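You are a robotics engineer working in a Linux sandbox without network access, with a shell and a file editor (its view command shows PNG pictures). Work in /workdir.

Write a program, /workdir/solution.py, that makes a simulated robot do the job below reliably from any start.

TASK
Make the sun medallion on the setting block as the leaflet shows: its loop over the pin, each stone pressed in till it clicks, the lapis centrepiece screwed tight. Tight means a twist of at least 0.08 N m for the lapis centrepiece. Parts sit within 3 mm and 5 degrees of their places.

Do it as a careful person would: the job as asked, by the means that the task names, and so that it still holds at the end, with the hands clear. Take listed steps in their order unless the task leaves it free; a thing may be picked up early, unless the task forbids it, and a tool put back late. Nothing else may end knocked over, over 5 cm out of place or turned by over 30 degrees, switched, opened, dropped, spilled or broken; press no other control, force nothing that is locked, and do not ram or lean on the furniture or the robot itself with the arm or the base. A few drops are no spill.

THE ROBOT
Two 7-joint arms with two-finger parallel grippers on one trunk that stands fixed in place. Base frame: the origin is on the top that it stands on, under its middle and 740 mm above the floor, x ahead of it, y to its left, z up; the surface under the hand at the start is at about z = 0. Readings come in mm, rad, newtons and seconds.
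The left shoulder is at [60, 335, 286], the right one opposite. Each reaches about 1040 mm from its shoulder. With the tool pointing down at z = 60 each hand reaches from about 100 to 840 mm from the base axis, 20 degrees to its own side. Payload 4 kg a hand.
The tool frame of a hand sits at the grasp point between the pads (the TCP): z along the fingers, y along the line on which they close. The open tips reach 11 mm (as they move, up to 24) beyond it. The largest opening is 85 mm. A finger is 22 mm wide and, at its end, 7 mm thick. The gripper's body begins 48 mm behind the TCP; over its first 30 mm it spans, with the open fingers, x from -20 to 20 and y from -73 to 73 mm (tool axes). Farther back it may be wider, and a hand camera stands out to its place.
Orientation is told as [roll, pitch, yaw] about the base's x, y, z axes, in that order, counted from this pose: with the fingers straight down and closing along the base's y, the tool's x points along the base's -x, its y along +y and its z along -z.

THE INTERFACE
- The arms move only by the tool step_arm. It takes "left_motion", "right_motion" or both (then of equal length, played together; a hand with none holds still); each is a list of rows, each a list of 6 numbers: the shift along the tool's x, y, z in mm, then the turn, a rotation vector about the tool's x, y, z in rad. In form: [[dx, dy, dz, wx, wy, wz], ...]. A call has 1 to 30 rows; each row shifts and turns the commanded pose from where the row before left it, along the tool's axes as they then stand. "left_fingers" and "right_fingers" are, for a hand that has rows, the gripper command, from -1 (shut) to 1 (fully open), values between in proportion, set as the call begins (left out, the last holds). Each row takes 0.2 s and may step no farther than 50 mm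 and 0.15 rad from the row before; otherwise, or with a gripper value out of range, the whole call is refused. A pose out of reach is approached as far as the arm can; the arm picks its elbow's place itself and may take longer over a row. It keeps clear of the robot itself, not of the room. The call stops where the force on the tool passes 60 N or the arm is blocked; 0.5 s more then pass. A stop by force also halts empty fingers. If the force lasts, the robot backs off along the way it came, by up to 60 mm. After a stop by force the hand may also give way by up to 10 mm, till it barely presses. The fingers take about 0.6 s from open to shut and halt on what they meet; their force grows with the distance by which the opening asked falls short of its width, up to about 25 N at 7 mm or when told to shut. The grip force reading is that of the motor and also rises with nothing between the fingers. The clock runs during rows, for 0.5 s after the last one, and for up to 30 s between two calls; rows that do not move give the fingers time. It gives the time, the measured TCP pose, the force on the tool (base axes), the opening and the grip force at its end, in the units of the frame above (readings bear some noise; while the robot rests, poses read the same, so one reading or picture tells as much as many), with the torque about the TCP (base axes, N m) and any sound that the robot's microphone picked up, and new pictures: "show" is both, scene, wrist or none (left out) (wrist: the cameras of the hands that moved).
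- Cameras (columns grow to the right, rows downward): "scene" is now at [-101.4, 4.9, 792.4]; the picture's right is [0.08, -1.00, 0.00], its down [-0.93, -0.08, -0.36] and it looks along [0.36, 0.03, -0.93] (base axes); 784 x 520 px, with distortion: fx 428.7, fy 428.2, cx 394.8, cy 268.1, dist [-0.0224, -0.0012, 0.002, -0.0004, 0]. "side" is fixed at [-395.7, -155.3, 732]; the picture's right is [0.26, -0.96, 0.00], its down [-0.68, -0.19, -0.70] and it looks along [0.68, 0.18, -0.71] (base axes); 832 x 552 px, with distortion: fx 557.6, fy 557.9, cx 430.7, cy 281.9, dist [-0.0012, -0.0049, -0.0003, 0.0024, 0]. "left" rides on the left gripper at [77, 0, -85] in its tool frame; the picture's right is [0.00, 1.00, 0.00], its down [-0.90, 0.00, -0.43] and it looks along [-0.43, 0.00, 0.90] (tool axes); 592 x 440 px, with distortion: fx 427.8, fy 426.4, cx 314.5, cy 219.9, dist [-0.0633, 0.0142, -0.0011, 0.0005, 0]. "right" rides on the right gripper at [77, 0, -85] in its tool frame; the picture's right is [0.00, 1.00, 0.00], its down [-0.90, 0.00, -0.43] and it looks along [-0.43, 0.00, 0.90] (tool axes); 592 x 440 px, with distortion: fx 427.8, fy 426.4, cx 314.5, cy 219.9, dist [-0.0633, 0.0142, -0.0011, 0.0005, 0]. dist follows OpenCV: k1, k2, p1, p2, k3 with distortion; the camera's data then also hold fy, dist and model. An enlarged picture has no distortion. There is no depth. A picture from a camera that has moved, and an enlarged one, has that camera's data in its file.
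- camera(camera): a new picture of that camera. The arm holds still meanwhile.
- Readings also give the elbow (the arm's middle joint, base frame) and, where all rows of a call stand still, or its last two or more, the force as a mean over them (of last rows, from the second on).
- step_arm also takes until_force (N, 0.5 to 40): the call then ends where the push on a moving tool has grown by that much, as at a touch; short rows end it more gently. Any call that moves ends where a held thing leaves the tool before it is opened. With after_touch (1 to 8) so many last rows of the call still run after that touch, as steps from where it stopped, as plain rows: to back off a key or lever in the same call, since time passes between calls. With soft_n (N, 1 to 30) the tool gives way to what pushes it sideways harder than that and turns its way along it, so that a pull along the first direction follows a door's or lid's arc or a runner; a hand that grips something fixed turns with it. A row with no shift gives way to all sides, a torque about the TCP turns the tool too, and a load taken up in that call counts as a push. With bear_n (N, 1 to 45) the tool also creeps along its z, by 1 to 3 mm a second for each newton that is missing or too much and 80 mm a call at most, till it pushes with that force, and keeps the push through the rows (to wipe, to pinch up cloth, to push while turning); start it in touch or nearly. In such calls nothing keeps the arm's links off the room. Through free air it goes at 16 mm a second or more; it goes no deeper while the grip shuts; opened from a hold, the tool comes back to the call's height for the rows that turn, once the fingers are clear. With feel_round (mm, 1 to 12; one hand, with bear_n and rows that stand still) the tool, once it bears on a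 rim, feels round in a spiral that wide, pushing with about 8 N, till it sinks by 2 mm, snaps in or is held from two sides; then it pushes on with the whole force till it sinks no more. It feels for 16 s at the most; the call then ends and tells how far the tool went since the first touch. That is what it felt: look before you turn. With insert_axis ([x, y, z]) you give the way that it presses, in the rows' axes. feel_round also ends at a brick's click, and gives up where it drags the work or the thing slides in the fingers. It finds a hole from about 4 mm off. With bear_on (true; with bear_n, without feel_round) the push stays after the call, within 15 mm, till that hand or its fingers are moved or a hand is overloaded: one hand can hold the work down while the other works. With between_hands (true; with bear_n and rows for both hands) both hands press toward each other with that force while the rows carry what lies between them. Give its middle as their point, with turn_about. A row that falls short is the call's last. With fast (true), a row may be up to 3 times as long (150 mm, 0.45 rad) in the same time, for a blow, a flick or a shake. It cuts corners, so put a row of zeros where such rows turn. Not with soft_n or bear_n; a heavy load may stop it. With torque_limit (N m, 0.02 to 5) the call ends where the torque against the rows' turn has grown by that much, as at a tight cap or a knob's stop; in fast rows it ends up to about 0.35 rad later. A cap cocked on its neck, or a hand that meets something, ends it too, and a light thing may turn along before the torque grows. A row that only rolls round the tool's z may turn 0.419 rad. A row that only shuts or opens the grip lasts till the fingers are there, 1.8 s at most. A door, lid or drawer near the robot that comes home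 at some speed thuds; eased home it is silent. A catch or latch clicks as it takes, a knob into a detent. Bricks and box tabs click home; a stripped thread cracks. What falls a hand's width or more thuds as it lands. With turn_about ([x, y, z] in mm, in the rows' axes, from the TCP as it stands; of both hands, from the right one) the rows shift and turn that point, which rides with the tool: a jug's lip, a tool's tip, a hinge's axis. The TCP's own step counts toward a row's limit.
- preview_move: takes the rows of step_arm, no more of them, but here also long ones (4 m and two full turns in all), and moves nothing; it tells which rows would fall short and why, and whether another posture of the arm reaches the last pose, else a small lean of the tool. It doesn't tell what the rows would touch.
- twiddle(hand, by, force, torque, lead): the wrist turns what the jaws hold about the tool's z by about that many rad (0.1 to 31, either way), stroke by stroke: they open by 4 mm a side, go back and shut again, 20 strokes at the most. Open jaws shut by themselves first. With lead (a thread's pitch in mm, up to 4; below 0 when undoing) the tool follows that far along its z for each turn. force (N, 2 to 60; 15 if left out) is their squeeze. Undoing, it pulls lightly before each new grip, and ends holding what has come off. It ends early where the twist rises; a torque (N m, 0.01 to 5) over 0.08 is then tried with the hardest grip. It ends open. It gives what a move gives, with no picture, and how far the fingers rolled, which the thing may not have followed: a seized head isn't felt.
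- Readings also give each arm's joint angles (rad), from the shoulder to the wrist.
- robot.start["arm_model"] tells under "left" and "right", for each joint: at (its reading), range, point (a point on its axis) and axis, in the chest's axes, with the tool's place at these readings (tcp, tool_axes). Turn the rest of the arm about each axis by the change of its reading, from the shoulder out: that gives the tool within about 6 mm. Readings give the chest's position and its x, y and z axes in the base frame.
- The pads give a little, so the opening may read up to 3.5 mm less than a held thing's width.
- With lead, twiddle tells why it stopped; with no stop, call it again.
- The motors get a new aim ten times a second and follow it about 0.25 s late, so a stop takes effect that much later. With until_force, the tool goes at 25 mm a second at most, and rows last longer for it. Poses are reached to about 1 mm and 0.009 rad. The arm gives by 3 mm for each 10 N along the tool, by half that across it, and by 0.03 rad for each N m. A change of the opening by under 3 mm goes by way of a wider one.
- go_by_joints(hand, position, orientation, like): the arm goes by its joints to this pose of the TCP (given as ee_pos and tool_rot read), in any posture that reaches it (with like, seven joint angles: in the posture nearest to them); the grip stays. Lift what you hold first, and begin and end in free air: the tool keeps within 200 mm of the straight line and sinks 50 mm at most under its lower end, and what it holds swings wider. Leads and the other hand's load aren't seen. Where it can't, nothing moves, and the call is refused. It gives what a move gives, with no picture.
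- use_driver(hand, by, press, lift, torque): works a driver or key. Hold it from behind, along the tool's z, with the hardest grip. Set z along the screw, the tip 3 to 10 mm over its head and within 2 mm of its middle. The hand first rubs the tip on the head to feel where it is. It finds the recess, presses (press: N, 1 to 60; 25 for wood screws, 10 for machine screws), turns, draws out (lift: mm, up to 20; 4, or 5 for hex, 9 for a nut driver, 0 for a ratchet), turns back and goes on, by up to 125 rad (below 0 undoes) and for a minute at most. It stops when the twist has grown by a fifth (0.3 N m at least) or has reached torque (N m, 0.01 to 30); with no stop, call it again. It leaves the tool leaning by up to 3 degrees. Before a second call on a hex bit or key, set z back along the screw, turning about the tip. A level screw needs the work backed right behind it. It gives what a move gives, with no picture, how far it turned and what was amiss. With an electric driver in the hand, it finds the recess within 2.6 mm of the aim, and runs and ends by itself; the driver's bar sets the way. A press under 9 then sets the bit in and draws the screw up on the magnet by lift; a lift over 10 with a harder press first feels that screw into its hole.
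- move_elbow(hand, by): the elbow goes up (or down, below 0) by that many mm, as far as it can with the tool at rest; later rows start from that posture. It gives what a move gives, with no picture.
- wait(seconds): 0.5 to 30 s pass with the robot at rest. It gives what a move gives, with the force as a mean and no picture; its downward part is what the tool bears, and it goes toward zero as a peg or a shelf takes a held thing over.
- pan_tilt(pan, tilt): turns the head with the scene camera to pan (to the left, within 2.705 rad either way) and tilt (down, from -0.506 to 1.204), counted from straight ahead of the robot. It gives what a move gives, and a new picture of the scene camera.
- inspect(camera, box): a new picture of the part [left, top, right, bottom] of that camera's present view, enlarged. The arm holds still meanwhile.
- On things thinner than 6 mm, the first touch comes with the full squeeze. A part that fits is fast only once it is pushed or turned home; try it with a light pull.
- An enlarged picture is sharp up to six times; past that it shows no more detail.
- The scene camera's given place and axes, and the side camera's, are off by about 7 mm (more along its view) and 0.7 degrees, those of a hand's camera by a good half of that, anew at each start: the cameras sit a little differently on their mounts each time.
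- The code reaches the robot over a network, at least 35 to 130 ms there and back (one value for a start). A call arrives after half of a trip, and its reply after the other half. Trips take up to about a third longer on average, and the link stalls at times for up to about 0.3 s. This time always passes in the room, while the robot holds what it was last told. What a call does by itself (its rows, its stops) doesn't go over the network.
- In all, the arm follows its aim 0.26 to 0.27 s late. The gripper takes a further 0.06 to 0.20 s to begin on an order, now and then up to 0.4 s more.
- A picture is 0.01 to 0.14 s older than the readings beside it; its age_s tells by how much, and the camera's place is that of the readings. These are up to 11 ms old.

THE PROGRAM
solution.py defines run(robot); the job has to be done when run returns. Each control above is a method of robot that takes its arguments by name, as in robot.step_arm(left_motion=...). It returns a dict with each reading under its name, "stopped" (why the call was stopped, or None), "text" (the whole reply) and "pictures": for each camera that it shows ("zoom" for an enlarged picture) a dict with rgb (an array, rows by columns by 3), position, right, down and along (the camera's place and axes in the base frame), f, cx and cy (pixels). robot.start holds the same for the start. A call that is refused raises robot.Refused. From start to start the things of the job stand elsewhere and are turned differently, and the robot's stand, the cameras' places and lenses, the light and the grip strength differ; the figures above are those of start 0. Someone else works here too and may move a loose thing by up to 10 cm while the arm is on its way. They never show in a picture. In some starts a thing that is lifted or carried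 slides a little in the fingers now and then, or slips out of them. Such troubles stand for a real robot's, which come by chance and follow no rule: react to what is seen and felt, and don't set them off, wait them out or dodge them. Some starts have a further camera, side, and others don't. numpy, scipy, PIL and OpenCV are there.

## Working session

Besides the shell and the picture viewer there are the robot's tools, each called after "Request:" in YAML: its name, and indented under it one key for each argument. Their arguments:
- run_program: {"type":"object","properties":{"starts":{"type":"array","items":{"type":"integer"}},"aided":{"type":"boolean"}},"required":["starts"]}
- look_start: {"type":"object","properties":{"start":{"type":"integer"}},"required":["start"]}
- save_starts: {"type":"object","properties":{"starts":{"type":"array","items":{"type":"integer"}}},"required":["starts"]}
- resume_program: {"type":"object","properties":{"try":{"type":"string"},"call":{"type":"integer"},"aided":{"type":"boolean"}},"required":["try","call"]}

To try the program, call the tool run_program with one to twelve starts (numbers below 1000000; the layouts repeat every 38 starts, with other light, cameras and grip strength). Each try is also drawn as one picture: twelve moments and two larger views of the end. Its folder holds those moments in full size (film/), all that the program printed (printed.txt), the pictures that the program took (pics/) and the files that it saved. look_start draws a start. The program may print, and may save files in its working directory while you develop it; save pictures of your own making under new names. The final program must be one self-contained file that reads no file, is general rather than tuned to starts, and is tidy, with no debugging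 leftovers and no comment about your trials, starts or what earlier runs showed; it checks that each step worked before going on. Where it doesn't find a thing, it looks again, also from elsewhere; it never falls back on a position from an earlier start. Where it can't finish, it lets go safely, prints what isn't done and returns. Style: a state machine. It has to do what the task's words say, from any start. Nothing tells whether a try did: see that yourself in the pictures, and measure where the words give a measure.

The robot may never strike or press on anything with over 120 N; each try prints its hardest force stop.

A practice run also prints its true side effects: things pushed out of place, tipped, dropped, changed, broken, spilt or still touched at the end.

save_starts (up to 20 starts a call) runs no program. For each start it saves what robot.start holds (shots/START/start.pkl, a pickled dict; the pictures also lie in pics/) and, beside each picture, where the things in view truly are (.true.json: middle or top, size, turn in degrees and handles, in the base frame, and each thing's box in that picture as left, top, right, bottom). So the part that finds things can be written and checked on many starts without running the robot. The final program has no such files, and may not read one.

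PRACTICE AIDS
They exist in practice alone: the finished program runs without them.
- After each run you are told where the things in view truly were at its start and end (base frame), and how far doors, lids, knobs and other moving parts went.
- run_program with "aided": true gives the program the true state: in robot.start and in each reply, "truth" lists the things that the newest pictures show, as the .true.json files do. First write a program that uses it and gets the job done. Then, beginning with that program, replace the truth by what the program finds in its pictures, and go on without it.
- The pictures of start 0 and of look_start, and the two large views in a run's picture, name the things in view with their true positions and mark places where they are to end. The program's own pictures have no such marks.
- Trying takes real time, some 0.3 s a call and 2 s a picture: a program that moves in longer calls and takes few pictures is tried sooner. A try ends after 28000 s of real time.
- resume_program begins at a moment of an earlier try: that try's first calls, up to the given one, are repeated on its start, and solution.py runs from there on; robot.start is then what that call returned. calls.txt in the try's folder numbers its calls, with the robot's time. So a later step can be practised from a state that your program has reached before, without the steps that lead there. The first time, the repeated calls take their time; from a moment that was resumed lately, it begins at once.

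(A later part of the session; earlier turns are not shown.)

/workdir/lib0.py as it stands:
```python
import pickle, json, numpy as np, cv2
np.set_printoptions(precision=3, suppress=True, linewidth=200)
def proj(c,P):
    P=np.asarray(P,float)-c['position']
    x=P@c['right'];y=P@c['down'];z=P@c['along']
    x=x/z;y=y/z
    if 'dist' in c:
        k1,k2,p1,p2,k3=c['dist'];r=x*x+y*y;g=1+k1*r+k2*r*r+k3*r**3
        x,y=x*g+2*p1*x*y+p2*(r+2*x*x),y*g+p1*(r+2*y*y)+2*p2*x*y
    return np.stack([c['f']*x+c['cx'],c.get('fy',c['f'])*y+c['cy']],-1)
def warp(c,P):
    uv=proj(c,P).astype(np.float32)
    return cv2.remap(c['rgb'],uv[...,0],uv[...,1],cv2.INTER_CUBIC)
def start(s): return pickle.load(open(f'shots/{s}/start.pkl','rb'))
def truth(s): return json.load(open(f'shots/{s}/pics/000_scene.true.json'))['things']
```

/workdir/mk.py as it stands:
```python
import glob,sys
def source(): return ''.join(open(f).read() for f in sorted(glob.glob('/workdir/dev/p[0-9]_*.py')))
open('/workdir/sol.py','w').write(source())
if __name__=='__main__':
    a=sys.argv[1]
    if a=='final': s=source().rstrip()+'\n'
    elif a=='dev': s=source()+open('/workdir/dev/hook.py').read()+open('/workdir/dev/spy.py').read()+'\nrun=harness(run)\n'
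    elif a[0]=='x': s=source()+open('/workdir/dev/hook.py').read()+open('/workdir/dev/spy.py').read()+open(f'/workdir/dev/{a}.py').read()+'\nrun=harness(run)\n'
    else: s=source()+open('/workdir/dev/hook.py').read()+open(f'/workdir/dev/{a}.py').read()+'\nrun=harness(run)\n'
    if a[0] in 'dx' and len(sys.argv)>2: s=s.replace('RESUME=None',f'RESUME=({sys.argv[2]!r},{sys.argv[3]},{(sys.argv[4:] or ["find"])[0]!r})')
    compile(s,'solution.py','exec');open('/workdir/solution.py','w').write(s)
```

```bash
cd /workdir && cat dev/p3_fit.py dev/hook.py dev/spy.py t17.py dev/x1.py
```

```text
# ---------------------------------------------------------------------------- measuring things closely

def match_edges(view, contrast, points, tangents, outward, reach, floor):
    """Looks across a body's outline, up to reach mm, for where the contrast image falls off.

    Gives which points found an edge and, for those, the edge's pixel and its outward normal.
    """
    pixels = view.project(points)
    along = view.project(points + 0.2 * tangents) - pixels
    normals = along[:, ::-1] * [1, -1] / (np.linalg.norm(along, axis=1, keepdims=True) + 1e-9)
    normals *= np.sign(((view.project(points + 0.2 * outward) - pixels) * normals).sum(1))[:, None]
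    width = max(3.0, reach * view.focal[0] / np.linalg.norm(points.mean(0) - view.origin))
    offsets = np.arange(-width - 2, width + 2.01, 0.5)
    fall = -np.gradient(sample(contrast, pixels[:, None] + normals[:, None] * offsets[:, None]), axis=1) * 2
    peak = fall[:, 4:-4].argmax(1) + 4
    height = fall[np.arange(len(fall)), peak]
    weights = np.clip(fall - 0.5 * height[:, None], 0, None) * (np.abs(offsets - offsets[peak, None]) < 2.6)
    edges = pixels + normals * ((weights * offsets).sum(1) / (weights.sum(1) + 1e-9))[:, None]
    found = (height > floor) & view.sees(pixels, 4) & view.sees(edges, 4)
    return found, edges[found], normals[found]


def edge_gaps(view, points, match):
    """How far, in pixels, the outline's points lie outside the edges that they were matched with."""
    found, edges, normals = match
    return ((view.project(points[found]) - edges) * normals).sum(1)


def settle(residuals, guess):
    return least_squares(residuals, guess, loss="soft_l1", f_scale=0.5, x_scale="jac", max_nfev=25).x


def plate_outline():
    """Points on the plate's rim in its own axes, and their outward normals."""
    points, normals = [], []
    for ray in range(1, 16):
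        tip, foot, end = SHORT_RAY if ray % 2 else LONG_RAY
        axes = turn(ray * np.pi / 8)
        for s in (-1, 1):
            normal = np.array([foot - end, s * (tip - 47), 0])
            for part in np.linspace(0.3, 0.8, 4 if ray % 2 else 7):
                points.append(axes @ [47 + (tip - 47) * part, s * (foot + (end - foot) * part), 0])
                normals.append(axes @ normal / np.linalg.norm(normal))
    between = radial([(ray + 0.5) * np.pi / 8 + nudge for ray in range(16) for nudge in (-0.03, 0, 0.03)])
    outer = radial(np.linspace(-2.3, 2.3, 16))
    return (np.r_[points, PLATE_RADIUS * between, [LOOP_AT, 0, 0] + LOOP_OUTER * outer] + PLATE_EDGE * UP,
            np.r_[normals, between, outer])


PLATE_RIM, PLATE_NORMALS = plate_outline()


def brass_contrast(view):
    rgb = view.rgb.astype(np.float32)
    return cv2.GaussianBlur(rgb[..., 1] - rgb[..., 2] + 1.5 * np.clip(rgb.mean(2) - 205, 0, None), (0, 0), 0.8)


def fit_plate(view, place, axes, free, reaches=(3.0, 1.5, 0.8, 0.6)):
    """Fits the plate's pose, lying flat or, if free, in all six ways.

    Gives place, axes and the part of the outline in view that fits.
    """
    contrast = brass_contrast(view)
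    moves = np.eye(6) if free else np.eye(6)[[0, 1, 5]]

    def pose(x):
        change = x[:-1] @ moves
        return place + change[:3], rotation(change[3:]) @ axes

    for reach in reaches:
        rim, outward = place + PLATE_RIM @ axes.T, PLATE_NORMALS @ axes.T
        match = match_edges(view, contrast, rim, np.cross(axes[:, 2], outward), outward, reach, 2.5)
        if match[0].sum() < 40:
            return place, axes, 0.0

        def residuals(x):
            moved, turned = pose(x)
            return np.r_[edge_gaps(view, moved + PLATE_RIM @ turned.T, match) + x[-1], x[-1]]

        x = settle(residuals, np.zeros(len(moves) + 1))
        gaps = residuals(x)[:-1]
        place, axes = pose(x)
    pixel = np.linalg.norm(place - view.origin) / view.focal[0]
    return place, axes, (np.abs(gaps) * pixel < 0.35).sum() / max(view.sees(view.project(rim), 4).sum(), 60)


def fit_mount(views, centre):
    """A hand camera's mounting error and the block's middle, from several views of the block's rim.

    Gives mount, middle and the smallest part of the rim that fits in any of the views.
    """
    contrasts = [cv2.GaussianBlur(view.rgb[..., 0].astype(np.float32) - view.rgb[..., 2], (0, 0), 1.0) for view in views]
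    ring = radial(np.arange(144) * np.pi / 72)
    # On the side toward the camera the block's flank blurs the rim.
    arcs = [ring[ring @ (view.origin - centre) < BLOCK_RADIUS - 8] for view in views]
    spread = np.array([4, 4, 4, 0.007, 0.007, 0.007])

    def rims(x):
        for view in views:
            view.set_mount(x[:6])
        return [at_height(x[6:8], BLOCK_TOP) + BLOCK_RADIUS * arc for arc in arcs]

    def gaps(x):
        return [edge_gaps(view, rim, match) + x[8] for view, rim, match in zip(views, rims(x), matches)]

    x = np.r_[np.zeros(6), centre[:2], 0.0]
    for reach in (12, 5, 2, 1, 1):
        matches = [match_edges(view, contrast, rim, np.cross(UP, arc), arc, reach, 1.0)
                   for view, contrast, rim, arc in zip(views, contrasts, rims(x), arcs)]
        x = settle(lambda x: np.concatenate(gaps(x) + [x[:6] / spread, 3 * x[8:]]), x)
    fits = [(np.abs(gap) < 1.5).sum() / len(arc) for gap, arc in zip(gaps(x), arcs)]
    return x[:6], at_height(x[6:8], BLOCK_TOP), min(fits)


def find_pins(views, centre):
    """The bearing of the block's loop pin, from the pins' bright tips, and how clearly it stands out."""
    step, half = 0.25, 70.0
    spots = []
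    for view in views:
        colours, seen, _ = view.from_above(centre, half, PIN_TOP, step)
        light = np.log(colours[..., 2].astype(np.float32) + 20)
        lump = cv2.morphologyEx(light, cv2.MORPH_TOPHAT, np.uint8(ring_kernel(0, 3.0, step) > 0))
        spots.append(cv2.GaussianBlur(lump, (0, 0), 0.7 / step) * seen)
    spots = np.mean(np.sqrt(spots), 0) ** 2
    bearings = np.arange(1440) * np.pi / 720
    score = sum(np.sqrt(sample(spots, (radius * radial(bearings + offset)[:, :2] + half) / step)) for radius, offset in PINS)
    best = bearings[score.argmax()]
    rival = score[np.abs(wrap(bearings - best)) > 0.15].max()
    weights = np.clip(score - 0.9 * score.max(), 0, None) * (np.abs(wrap(bearings - best)) < 0.05)
    return wrap(best + (weights * wrap(bearings - best)).sum() / weights.sum()), score.max() / rival


def gem_profile(kind):
    """A gem's profile as (radius, height over its middle)."""
    profile = LAPIS_PROFILE if kind == "lapis" else STONE_PROFILE
    return profile - [0, profile[-1, 1] / 2]


def rest_height(kind, axis):
    """How high a gem's middle is over what it lies on, when its axis points this way."""
    return (gem_profile(kind) @ [np.hypot(*axis[:2]), -axis[2]]).max()


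class GemShape:
    """What a view shows of a gem in a given pose: its edges, and spots on its stone and on its metal base."""

    def __init__(self, view, kind, middle, axis):
        profile, eye = gem_profile(kind), unit(view.origin - middle)
        toward = unit(eye - axis * (eye @ axis))

        def ring(radius, height, angles):
            return height * axis + radius * radial(angles)[:, :2] @ [toward, np.cross(axis, toward)]

        circle = np.arange(36) * np.pi / 18
        hull = cv2.convexHull(np.float32(view.project(middle + np.concatenate([ring(*point, circle) for point in profile]))))
        hull = np.r_[hull[:, 0], hull[:1, 0]]
        length = np.r_[0, np.cumsum(np.linalg.norm(np.diff(hull, axis=0), axis=1))]
        marks = np.linspace(0, length[-1], 64, endpoint=False)
        curves = [np.c_[np.interp(marks, length, hull[:, 0]), np.interp(marks, length, hull[:, 1])],
                  view.project(middle + ring(*profile[3], np.linspace(-1, 1, 20)))]
        if eye @ axis < -0.2:
            curves.append(view.project(middle + ring(*profile[0], np.linspace(-1.2, 1.2, 20))))
        along = np.concatenate([np.gradient(curve, axis=0) for curve in curves])
        self.edges, self.normals = np.concatenate(curves), along[:, ::-1] * [1, -1] / np.linalg.norm(along, axis=1)[:, None]

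        self.spots, self.areas = [], []   # the areas of the metal count negative
        faces = np.r_[[[0, profile[0, 1]]], profile]
        for index, (low, high) in enumerate(zip(faces, faces[1:])):
            (radius, height), (wider, higher) = (low + high) / 2, high - low
            facing = ring(higher, -wider, circle[::2]) @ eye
            shown = facing > 0.2 * np.hypot(wider, higher)
            self.spots.append(view.project(middle + ring(radius, height, circle[::2])[shown]))
            self.areas.append(facing[shown] * radius * (1 if index > 3 else -1))
        self.spots, self.areas = np.concatenate(self.spots), np.concatenate(self.areas)
        self.areas /= np.abs(self.areas).sum()


class GemFinder:
    """Rates poses of a gem by the edges and colours in one view."""

    def __init__(self, view, near, blur):
        self.view = view
        pixel = np.linalg.norm(near - view.origin) / view.focal[0]
        sigma = max(1.0, blur / pixel)
        smooth = cv2.GaussianBlur(view.rgb.astype(np.float32), (0, 0), sigma)
        logs = np.log(smooth + 25) * sigma * (view.clear > 0)[..., None]
        seen = cv2.erode(view.clear, np.ones((5, 5), np.uint8))[..., None] > 0
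        self.slopes = [np.float32(np.gradient(logs, axis=axis) * seen) for axis in (1, 0)]
        red, blue, _ = tint(smooth, view.grey)
        self.tints = {kind: np.float32(has_hue(red, blue, hue, 0.24) & seen[..., 0]) for kind, hue in HUES.items()}
        self.tinted = sum(self.tints.values())

    @staticmethod
    def read(image, pixels):
        pixels = np.float32(pixels)
        return cv2.remap(image, pixels[..., 0], pixels[..., 1], cv2.INTER_LINEAR)

    def rate(self, kind, middle, axis, shifts):
        """How well the picture fits the gem at each of these shifts from its middle."""
        shape = GemShape(self.view, kind, middle, axis)
        moves = (self.view.project(middle + shifts) - self.view.project(middle))[:, None]
        right, down = [self.read(slope, shape.edges + moves) for slope in self.slopes]
        x, y = np.float32(shape.normals.T[..., None])
        across, along = [np.sqrt((part * part).sum(-1)) for part in (right * x + down * y, down * x - right * y)]
        edges = (across - along) / (across + along + 0.03)
        return (edges - 0.2).sum(1) / 84 + 0.2 + 0.4 * self.read(self.tinted, shape.spots + moves) @ shape.areas

    def shares(self, kind, middle, axis):
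        """How much of the gem's outline is covered by its stone, and by each kind's colour there."""
        shape = GemShape(self.view, kind, middle, axis)
        areas = np.clip(shape.areas, 0, None)
        return np.array([areas.sum()] + [self.read(mask, shape.spots[None])[0] @ areas for mask in self.tints.values()])


def fit_gem(view, kind, middle, spans, ways=np.eye(3)[:2], axis=UP):
    """Slides a gem along these directions, by up to the spans, to where it fits a view best; gives its middle and the fit."""
    for reach, step in ((spans, 0.4), ((0.45, 0.45), 0.08)):
        shifts = grid(reach, step, ways)
        scores = GemFinder(view, middle, step / 2 + 0.05).rate(kind, middle, axis, shifts)
        middle = middle + shifts[scores.argmax()]
    return middle, scores.max()


def tilted(tilt, bearings):
    return np.sin(tilt) * radial(bearings) + np.cos(tilt) * UP


# The ways in which a gem can lie on the table: upright, on its side, on the slope of its crown or upside down.
RESTING = np.r_[[UP], tilted(np.pi / 2, np.arange(30) * np.pi / 15), tilted(2.3, np.arange(20) * np.pi / 10), [-UP]]
LEANING = np.concatenate([tilted(tilt, np.arange(n) * 2 * np.pi / n) for tilt, n in ((0.35, 8), (0.7, 14), (1.15, 20), (1.95, 20), (2.75, 8))])


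def pose_gem(views, kind, near, on_table):
    """Finds how a gem of this size lies near a point: on the table, or else at any height and tilt.

    Gives its middle, its axis, the fit and the kind that its colour tells. In doubt it is taken to stand upright.
    """
    def best(axis, middle, spans, step):
        middle = at_height(middle, rest_height(kind, axis)) if on_table else middle
        shifts = grid(spans, step, np.eye(3)[:len(spans)])
        scores = np.mean([finder.rate(kind, middle, axis, shifts) for finder in finders], 0)
        return scores.max() + 0.06 * (axis[2] > 0.99), middle + shifts[scores.argmax()], axis

    finders = [GemFinder(view, near, 0.45) for view in views]
    axes, spans = (RESTING, (8, 8)) if on_table else (np.r_[RESTING, LEANING], (5, 5, 5))
    poses = sorted((best(axis, near, spans, 0.8 if on_table else 1.1) for axis in axes), key=lambda pose: -pose[0])
    finders = [GemFinder(view, near, 0.18) for view in views]
    nudges = (0.0, -0.07, 0.07)
    score, middle, axis = max((best(turn(nudge) @ axis, middle, (0.9,) * len(spans), 0.29) for _, middle, axis in poses[:6]
                               for nudge in nudges), key=lambda pose: pose[0])
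    stone, *tints = np.sum([finder.shares(kind, middle, axis) for finder in finders], 0)
    return middle, axis, score, list(HUES)[np.argmax(tints)] if max(tints) > 0.25 * stone else "howlite"


def kind_at(view, point, radius):
    """The kind of gem whose colour the picture shows round a point, if any."""
    spots = point + np.concatenate([r * radial(np.arange(12) * np.pi / 6) for r in np.linspace(0.2, 1, 5) * radius])
    pixels = view.project(spots)
    columns, rows = np.int32(pixels[view.sees(pixels)]).T
    if len(rows) < 20:
        return None
    red, blue, _ = tint(view.rgb[rows, columns], view.grey)
    shares = {kind: has_hue(red, blue, hue, 0.3).mean() for kind, hue in HUES.items()}
    shares["howlite"] = (np.hypot(red, blue) < 0.25).mean()
    kind = max(shares, key=shares.get)
    return kind if shares[kind] > 0.5 else None



# ======== development harness (not part of the final program)
import pickle, sys, time, traceback, re
np.set_printoptions(precision=2, suppress=True, linewidth=200)
LOG=[];TRACE=[];CALLS=[0]
_vi=View.__init__
def _init(self,picture,*a,**k):
    _vi(self,picture,*a,**k);self.picture=picture
View.__init__=_init
_look=Hand.look
def _lk(self,*a,**k):
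    v=_look(self,*a,**k)
    p=dict(v.picture);p['rgb']=cv2.imencode('.png',p['rgb'])[1]
    LOG.append(dict(tag=sys._getframe(1).f_code.co_name,call=CALLS[0],hand=self.name,place=self.place,axes=self.axes,gap=self.gap,picture=p,mount=self.mount.copy(),calibrated=self.calibrated,truth=Proxy.truth))
    note('   pic',len(LOG)-1,LOG[-1]['tag'])
    return v
Hand.look=_lk
def note(*a):
    TRACE.append(f'[{CALLS[0]}] '+' '.join(f'{x:.2f}' if isinstance(x,(float,np.floating)) else str(x) for x in a))
def say(*a):
    note(*a);print(TRACE[-1])
class Proxy:
    truth=None
    def __init__(s,r): s.r=r;s.start=r.start;s.Refused=r.Refused;Proxy.truth=r.start.get('truth');s.t=0
    def __getattr__(s,n):
        f=getattr(s.r,n)
        def g(**k):
            CALLS[0]+=1
            try: st=f(**k)
            except s.Refused as e: note(n,'REFUSED',e);raise
            if st.get('truth'): Proxy.truth=st['truth']
            h=k.get('hand') or ('left' if 'left_motion' in k else 'right' if 'right_motion' in k else None)
            if h and h+'_ee_pos' in st:
                s.t=st['time_s']
                ex=[l for l in st['text'].split('\n') if l and not re.match(r'(time_s|(left|right)_(ee_pos|tool_rot|force|mean force|wrist_torque|finger_gap|finger_force|joint angles|elbow)|(left|right) joints allow[^:]*|chest position|chest axes|head pan, tilt): [-0-9., \[\]]*$',l) and l!=st['stopped']]
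                o={a:b for a,b in k.items() if a not in('hand','position','orientation','like','left_motion','right_motion')}
                note(f"  {n[:5]} {h[0]} t{st['time_s']} p{st[h+'_ee_pos']} r{st[h+'_tool_rot']} F{st[h+'_force']} T{st[h+'_wrist_torque']} g{st[h+'_finger_gap']}/{st[h+'_finger_force']} q7 {st[h+'_joint angles'][6]}"+(f" {st[h+'_joint angles']} el{st[h+'_elbow']}" if n=='twiddle' else ''),o or '',(st['stopped'] or '').replace('the force on the tool changed by as much as was asked; the commanded pose now lies on the row\'s line, as far along as the tool got','touch'),ex or '')
            return st
        return g
def dump():
    pickle.dump(LOG,open('log.pkl','wb'));open('trace.txt','w').write('\n'.join(TRACE)+'\n')
def harness(f):
    def run(robot):
        t0=time.time();p=Proxy(robot)
        try: f(p)
        except Exception: traceback.print_exc(file=sys.stdout)
        finally: dump();print(f'calls {CALLS[0]} pics {len(LOG)} sim {p.t} real {time.time()-t0:.0f} cpu {time.process_time():.0f}')
    return run
def keep(name,room,*hands,**more):
    pickle.dump(dict(room={k:((v.foot,v.facing) if k=='leaflet' else v) for k,v in room.__dict__.items()},hands={h.name:dict(mount=h.mount,calibrated=h.calibrated,parked=h.parked,aim=h.aim,aim_axes=h.aim_axes,load=h.load) for h in hands},more=more),open(f'{name}.pkl','wb'));say('kept',name,'at call',CALLS[0])
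def pair(robot,room):
    L,R=Hand(robot,'left',room),Hand(robot,'right',room);L.other,R.other=R,L;return L,R
def restore(robot,path,first):
    d=pickle.load(open(path,'rb'));room=Room();room.__dict__.update(d['room']);room.leaflet=Leaflet(*room.leaflet)
    st=pickle.load(open(first,'rb'));pics=st['pictures'];st.update(robot.start);st['pictures']=pics;robot.start=st
    L,R=pair(robot,room)
    for h in(L,R): h.__dict__.update(d['hands'][h.name])
    return room,L,R,d['more']
SNAPS=set()
def _spy(name):
    f=getattr(Job,name)
    def g(self,*a,**k):
        name in('press_home','find','sweep','guess') or note('==',name,self.steps[0] if self.steps else '',*a)
        if name in('find','inspect') and CALLS[0] not in SNAPS: snap(self);SNAPS.add(CALLS[0])
        return f(self,*a,**k)
    g.__name__=name;setattr(Job,name,g)
def snap(job):
    import io
    class P(pickle.Pickler):
        def persistent_id(s,o): return 'robot' if o is job.robot else None
    b=io.BytesIO();P(b).dump(_plain(job,{}));open(f'job{CALLS[0]}.pkl','wb').write(b.getvalue())
def _plain(o,memo):
    if isinstance(o,(Job,Hand,Room,Part,Leaflet,Grip,Arm)):
        if id(o) not in memo:
            d=memo[id(o)]={'__class':type(o).__name__};d.update({k:_plain(v,memo) for k,v in o.__dict__.items() if k not in('survey','searches','first_looks')})
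        return memo[id(o)]
    if isinstance(o,list): return [_plain(v,memo) for v in o]
    return o
def _rich(o,memo):
    if isinstance(o,dict) and '__class' in o:
        if id(o) not in memo:
            x=memo[id(o)]=object.__new__(globals()[o['__class']]);x.__dict__.update({k:_rich(v,memo) for k,v in o.items() if k!='__class'})
        return memo[id(o)]
    if isinstance(o,list): return [_rich(v,memo) for v in o]
    return o
for _n in 'survey calibrate find approach grasp put_down lay_plate carry_gem press_stone start_thread tighten inspect recover give_up peer_at look_from_head press_home search_block take_stray unscrew sweep guess'.split():
    if hasattr(Job,_n): _spy(_n)
def _f(x):
    if isinstance(x,np.ndarray) and x.shape==(3,3): return np.degrees(Rotation.from_matrix(x).as_euler('xyz'))
    if isinstance(x,(tuple,list)): return '('+' '.join(str(_f(y)) for y in x)+')'
    if isinstance(x,(float,np.floating)): return round(float(x),3)
    if isinstance(x,Leaflet): return f'{x.foot} {np.degrees(x.facing):.1f}'
    if isinstance(x,Grip): return f'{x.hand.name} {x.place} {_f(x.axes@TOOL_DOWN)} gap {x.gap}'
    return x
def _tell(name,cls=None):
    f=getattr(cls,name) if cls else globals()[name]
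    def g(*a,**k):
        r=f(*a,**k);note('     >',name,_f(r));return r
    if cls: setattr(cls,name,g)
    else: globals()[name]=g
for _n in 'find_leaflet find_block find_plate find_gems fit_plate fit_mount find_pins fit_gem pose_gem kind_at'.split(): _tell(_n)
for _n in 'choose_grip misfit foot_height press_on'.split(): _tell(_n,Job)
_hv=Job.head_view
def _headv(self,picture,*a,**k):
    p=dict(picture);p['rgb']=cv2.imencode('.png',p['rgb'])[1];LOG.append(dict(tag='head',call=CALLS[0],hand='scene',place=np.zeros(3),picture=p));note('   pic',len(LOG)-1,'head');return _hv(self,picture,*a,**k)
Job.head_view=_headv
_print=print
def print(*a,**k):
    if not k and not str(a[0]).startswith('['): note('!!',*a);_print(f'[{CALLS[0]}]',*a)
    else: _print(*a,**k)
RESUME=None
if RESUME:
    def run(robot):
        folder,call,state=RESUME
        class U(pickle.Unpickler):
            def persistent_load(s,i): return robot
        job=_rich(U(open(f'/workdir/runs/{folder}/job{call}.pkl','rb')).load(),{});CALLS[0]=call
        fresh=pickle.load(open(f'/workdir/runs/{folder}/first.pkl','rb'));robot.start=fresh
        new=Job(robot)
        for o,n in [(job,new),(job.room,new.room)]+list(zip(job.hands,new.hands)):
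            for k,v in n.__dict__.items(): o.__dict__.setdefault(k,v)
        job.room.outlines=[o for o in job.room.outlines if isinstance(o,Part)];job.phantoms=[o for o in job.phantoms if isinstance(o,Part)]
        if job.steps: job.plan_searches()
        job.survey=getattr(job,state);job.work()
else:
    _run=run
    def run(robot):
        pickle.dump(dict(robot.start),open('first.pkl','wb'));_run(robot)
import mk,time,sys
from sol import *
from lib0 import start,truth
from t11 import Fake
np.set_printoptions(precision=1,suppress=True,linewidth=200)
def setup(s):
    d=start(s);T=truth(s);r=Fake(d);job=Job(r);room=job.room
    tl=T[-1];f=np.radians(tl['yaw']+90);room.leaflet=Leaflet(np.array(tl['centre'])-radial(f)*96.5,f)
    v=View(d['pictures']['scene']);B=find_block(v,np.array([300,0.]),420)
    G=find_gems(v,np.array([200,0.]),560,1.5);off=[]
    for t in T[1:-1]:
        off+=[p[:2]-t['centre'][:2] for k,p in G if k and t['name'].startswith(k) and level_distance(p,t['centre'])<45]
    room.block=at_height(B[:2]-np.median(off,0),46);room.block_turn=f
    room.loose=[Part(t['name'].split()[0],at_height(t['centre'],0),1.) for t in T[1:-1]]
    p=Part('plate',at_height(T[0]['centre'],0),1.);p.axes=turn(np.radians(T[0]['yaw']+90));room.loose.append(p)
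    for h in job.hands[::-1]: h.park();h.calibrated=True
    return job
if __name__=='__main__':
  for s in ([int(a) for a in sys.argv[1:]] or range(38)):
    job=setup(s);room=job.room;out='';t0=time.time()
    while job.steps:
        p=job.candidates()[0];g=job.choose_grip(p)
        if g is None: out+=f' NONE:{p.kind[:3]}{p.place[:2]}'
        else:
            lean=np.degrees(np.arcsin(abs(g.axes[2,0])));out+=f" {g.hand.name[0]}"+(f"{lean:.0f}{p.place[:2]}" if lean>1 else '')+('t' if g.gap-p.width<7 else '')+('s' if abs((p.place-g.place)@g.axes[:,0])>4 and lean<1 else '')
            h=job.hand=g.hand;h.gap=h.robot.st[h.name+'_finger_gap']=g.gap
            try:
                h.travel(g.place+80*g.back,g.axes,g.joints,80)
                if p.kind!='plate':
                    room.loose.remove(p);h.place,h.axes=g.place,g.axes;h.gap=p.width;job.hold(p,p.place,p.axes);job.check_hold=lambda:None
                    if lean>1: p.place=np.array([0,0,29.]);p.axes=TOOL_DOWN
                    h.robot.st[h.name+'_finger_gap']=p.width
                    out+='P'*(job.carry_gem().__name__=='put_down')
            except Trouble as e: out+=f'<{e}>'
            h.load=np.zeros((0,4))
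        if p in room.loose: room.loose.remove(p)
        p.place,p.axes=job.target()
        if p.kind=='plate': room.plate=p
        else: room.fitted.append(p)
        job.steps.pop(0)
    print(s,out,f'{time.time()-t0:.1f}s',flush=True)
def shoot(job,P,kind,h):
    A=h.aim_axes;r=32 if kind=='lapis' else 24
    for dy,z in((0,109),(70,109),(-70,109),(0,60 if kind=='lapis' else 52)):
        pl=at_height(P,z+(P[2]>30)*50)+dy*A[:,1];q,c=h.try_poses(pl,A,[0])
        if c[0]<6: continue
        try: h.travel(pl,A,q[0])
        except NoWay: continue
        h.settle()
        if (dy,z)==(0,109): h.look();LOG[-1]['tag']='full';LOG[-1]['gem']=(kind,P)
        h.look(P,r);LOG[-1]['gem']=(kind,P)
    h.go(h.aim+50*UP)
def drops(job):
    rng=np.random.default_rng(int(job.room.block[0]*10))
    for kind in ('howlite','howlite','lapis','carnelian','amethyst','turquoise','howlite','lapis'):
        try:
            job.steps=[(kind,22.5)];job.room.plate=Part('plate',job.room.block,0.)
            c=[p for p in job.candidates() if p.sightings>1 or p.doubt>5]
            if not c: continue
            st=job.find
            while st.__name__ in('find','approach','grasp'): st=st()
            h=job.hand;job.room.plate=None
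            h.go(at_height(h.aim,rng.uniform(100,130)))
            yaw=np.arctan2(-h.aim_axes[0,1],h.aim_axes[1,1])
            for lean in (rng.uniform(0.7,1.15),0.5,0.2):
                A=tool_axes(yaw,lean);q,c=h.try_poses(h.aim,A,[0])
                if c[0]>15: break
            h.travel(h.aim,A,q[0]);at=job.held_pose()[0];job.let_go(20);h.settle()
            job.peer_at(at_height(at,0));h=job.hand
            T=[t for t in Proxy.truth if t['name'].startswith(kind)];P=np.array(min(T,key=lambda t:level_distance(t['centre'],at))['centre'])
            say('dropped',kind,'lean',lean,'from',at,'to',P,'rolled',level_distance(P,at))
            job.room.loose=[p for p in job.room.loose if level_distance(p.place,P)>12]
            shoot(job,P,kind,h)
            if P[2]<7.6 or 9.6<P[2]<10.4 and kind=='lapis': job.room.loose.append(Part(kind,at_height(P,0),2.))
        except Exception as e: say('fail',kind,repr(e));job.rise()
def run(robot):
    job=Job(robot);pickle.dump(dict(robot.start),open('first.pkl','wb'));st=job.survey
    while st.__name__!='find': st=st()
    drops(job)
```

```bash
cd /workdir && nproc && python3 mk.py dev && timeout 500 python3 t17.py 0 14 16 18 22 23 2>&1 | tail -30; cat t11.py | head -50
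```

```text
2
0  r l l r r20[-111.  -10.] l11[ 154. -279.] l l l r 6.1s
14  l l l ls l l l l l r 1.3s
16  l rs r r r l l l l r 1.5s
18  l l l l l l11[ 142. -257.] r r r r 1.6s
22  l r r l l ls r r r r 1.4s
23  r r r r r r r r r r 1.2s
import mk,time
from sol import *
from lib0 import start,truth
np.set_printoptions(precision=1,suppress=True,linewidth=200)
class Fake:
    class Refused(Exception): pass
    def __init__(s,d): s.start=d;s.st=dict(d);s.log=[]
    def go_by_joints(s,hand,position,orientation,like):
        s.log.append((hand,np.array(s.st[hand+'_joint angles']),np.array(like)))
        s.st=dict(s.st);s.st[hand+'_ee_pos']=position;s.st[hand+'_tool_rot']=orientation;s.st[hand+'_joint angles']=like;return s.st
def setup(s):
    d=start(s);T=truth(s);r=Fake(d);room=Room()
    tl=T[-1];f=np.radians(tl['yaw']+90);room.leaflet=Leaflet(np.array(tl['centre'])-radial(f)*96.5,f)
    v=View(d['pictures']['scene']);B=find_block(v,np.array([300,0.]),420)
    G=find_gems(v,np.array([200,0.]),560,1.5);off=[]
    for t in T[1:-1]:
        off+=[p[:2]-t['centre'][:2] for k,p in G if t['name'].startswith(k) and level_distance(p,t['centre'])<45]
    room.block=at_height(B[:2]-np.median(off,0),45);room.block_turn=f
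    room.loose=[(t['name'].split()[0],at_height(t['centre'],0)) for t in T[1:-1]]
    room.plate=(at_height(T[0]['centre'],0),np.radians(T[0]['yaw']+90))
    L,R=Hand(r,'left',room),Hand(r,'right',room);L.other,R.other=R,L
    return r,room,L,R
if __name__=='__main__':
  for s in range(40):
    r,room,L,R=setup(s);t0=time.time()
    c0=[h.room_for(h.joints,others=h.other.balls())[0] for h in(L,R)]
    out=''
    for h in(R,L):
        n=len(r.log)
        try: h.park()
        except Trouble as e: out+=str(e)
        W=np.concatenate([h.between(a,b) for _,a,b in r.log[n:]]);tcp,_,P,_=h.arm.forward(W)
        out+=f" {h.name} legs {len(r.log)-n} zmin {tcp[:,2].min()-tcp[0,2]:.0f} |y| tcp {abs(tcp[0,1]):.0f}>{abs(tcp[:,1]).max():.0f} elb {abs(P[0,3,1]):.0f}>{abs(P[:,3,1]).max():.0f}"
    P=np.array([p for k,p in room.loose])
    dl=[(room.leaflet.foot-p)@room.leaflet.back for p in P if abs((p-room.leaflet.foot)@room.leaflet.side)<230]
    print(s,np.array(c0),out,f"| blk {room.block[:2]} leaf {(room.leaflet.foot-room.block)@room.leaflet.back:.0f} gem-blk {level_distance(P,room.block).min():.0f} gem-leaf {min(dl):.0f} gg {np.sort(level_distance(P[:,None],P),1)[:,1].min():.0f} pl-blk {level_distance(room.plate[0],room.block):.0f} {time.time()-t0:.1f}s")
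```

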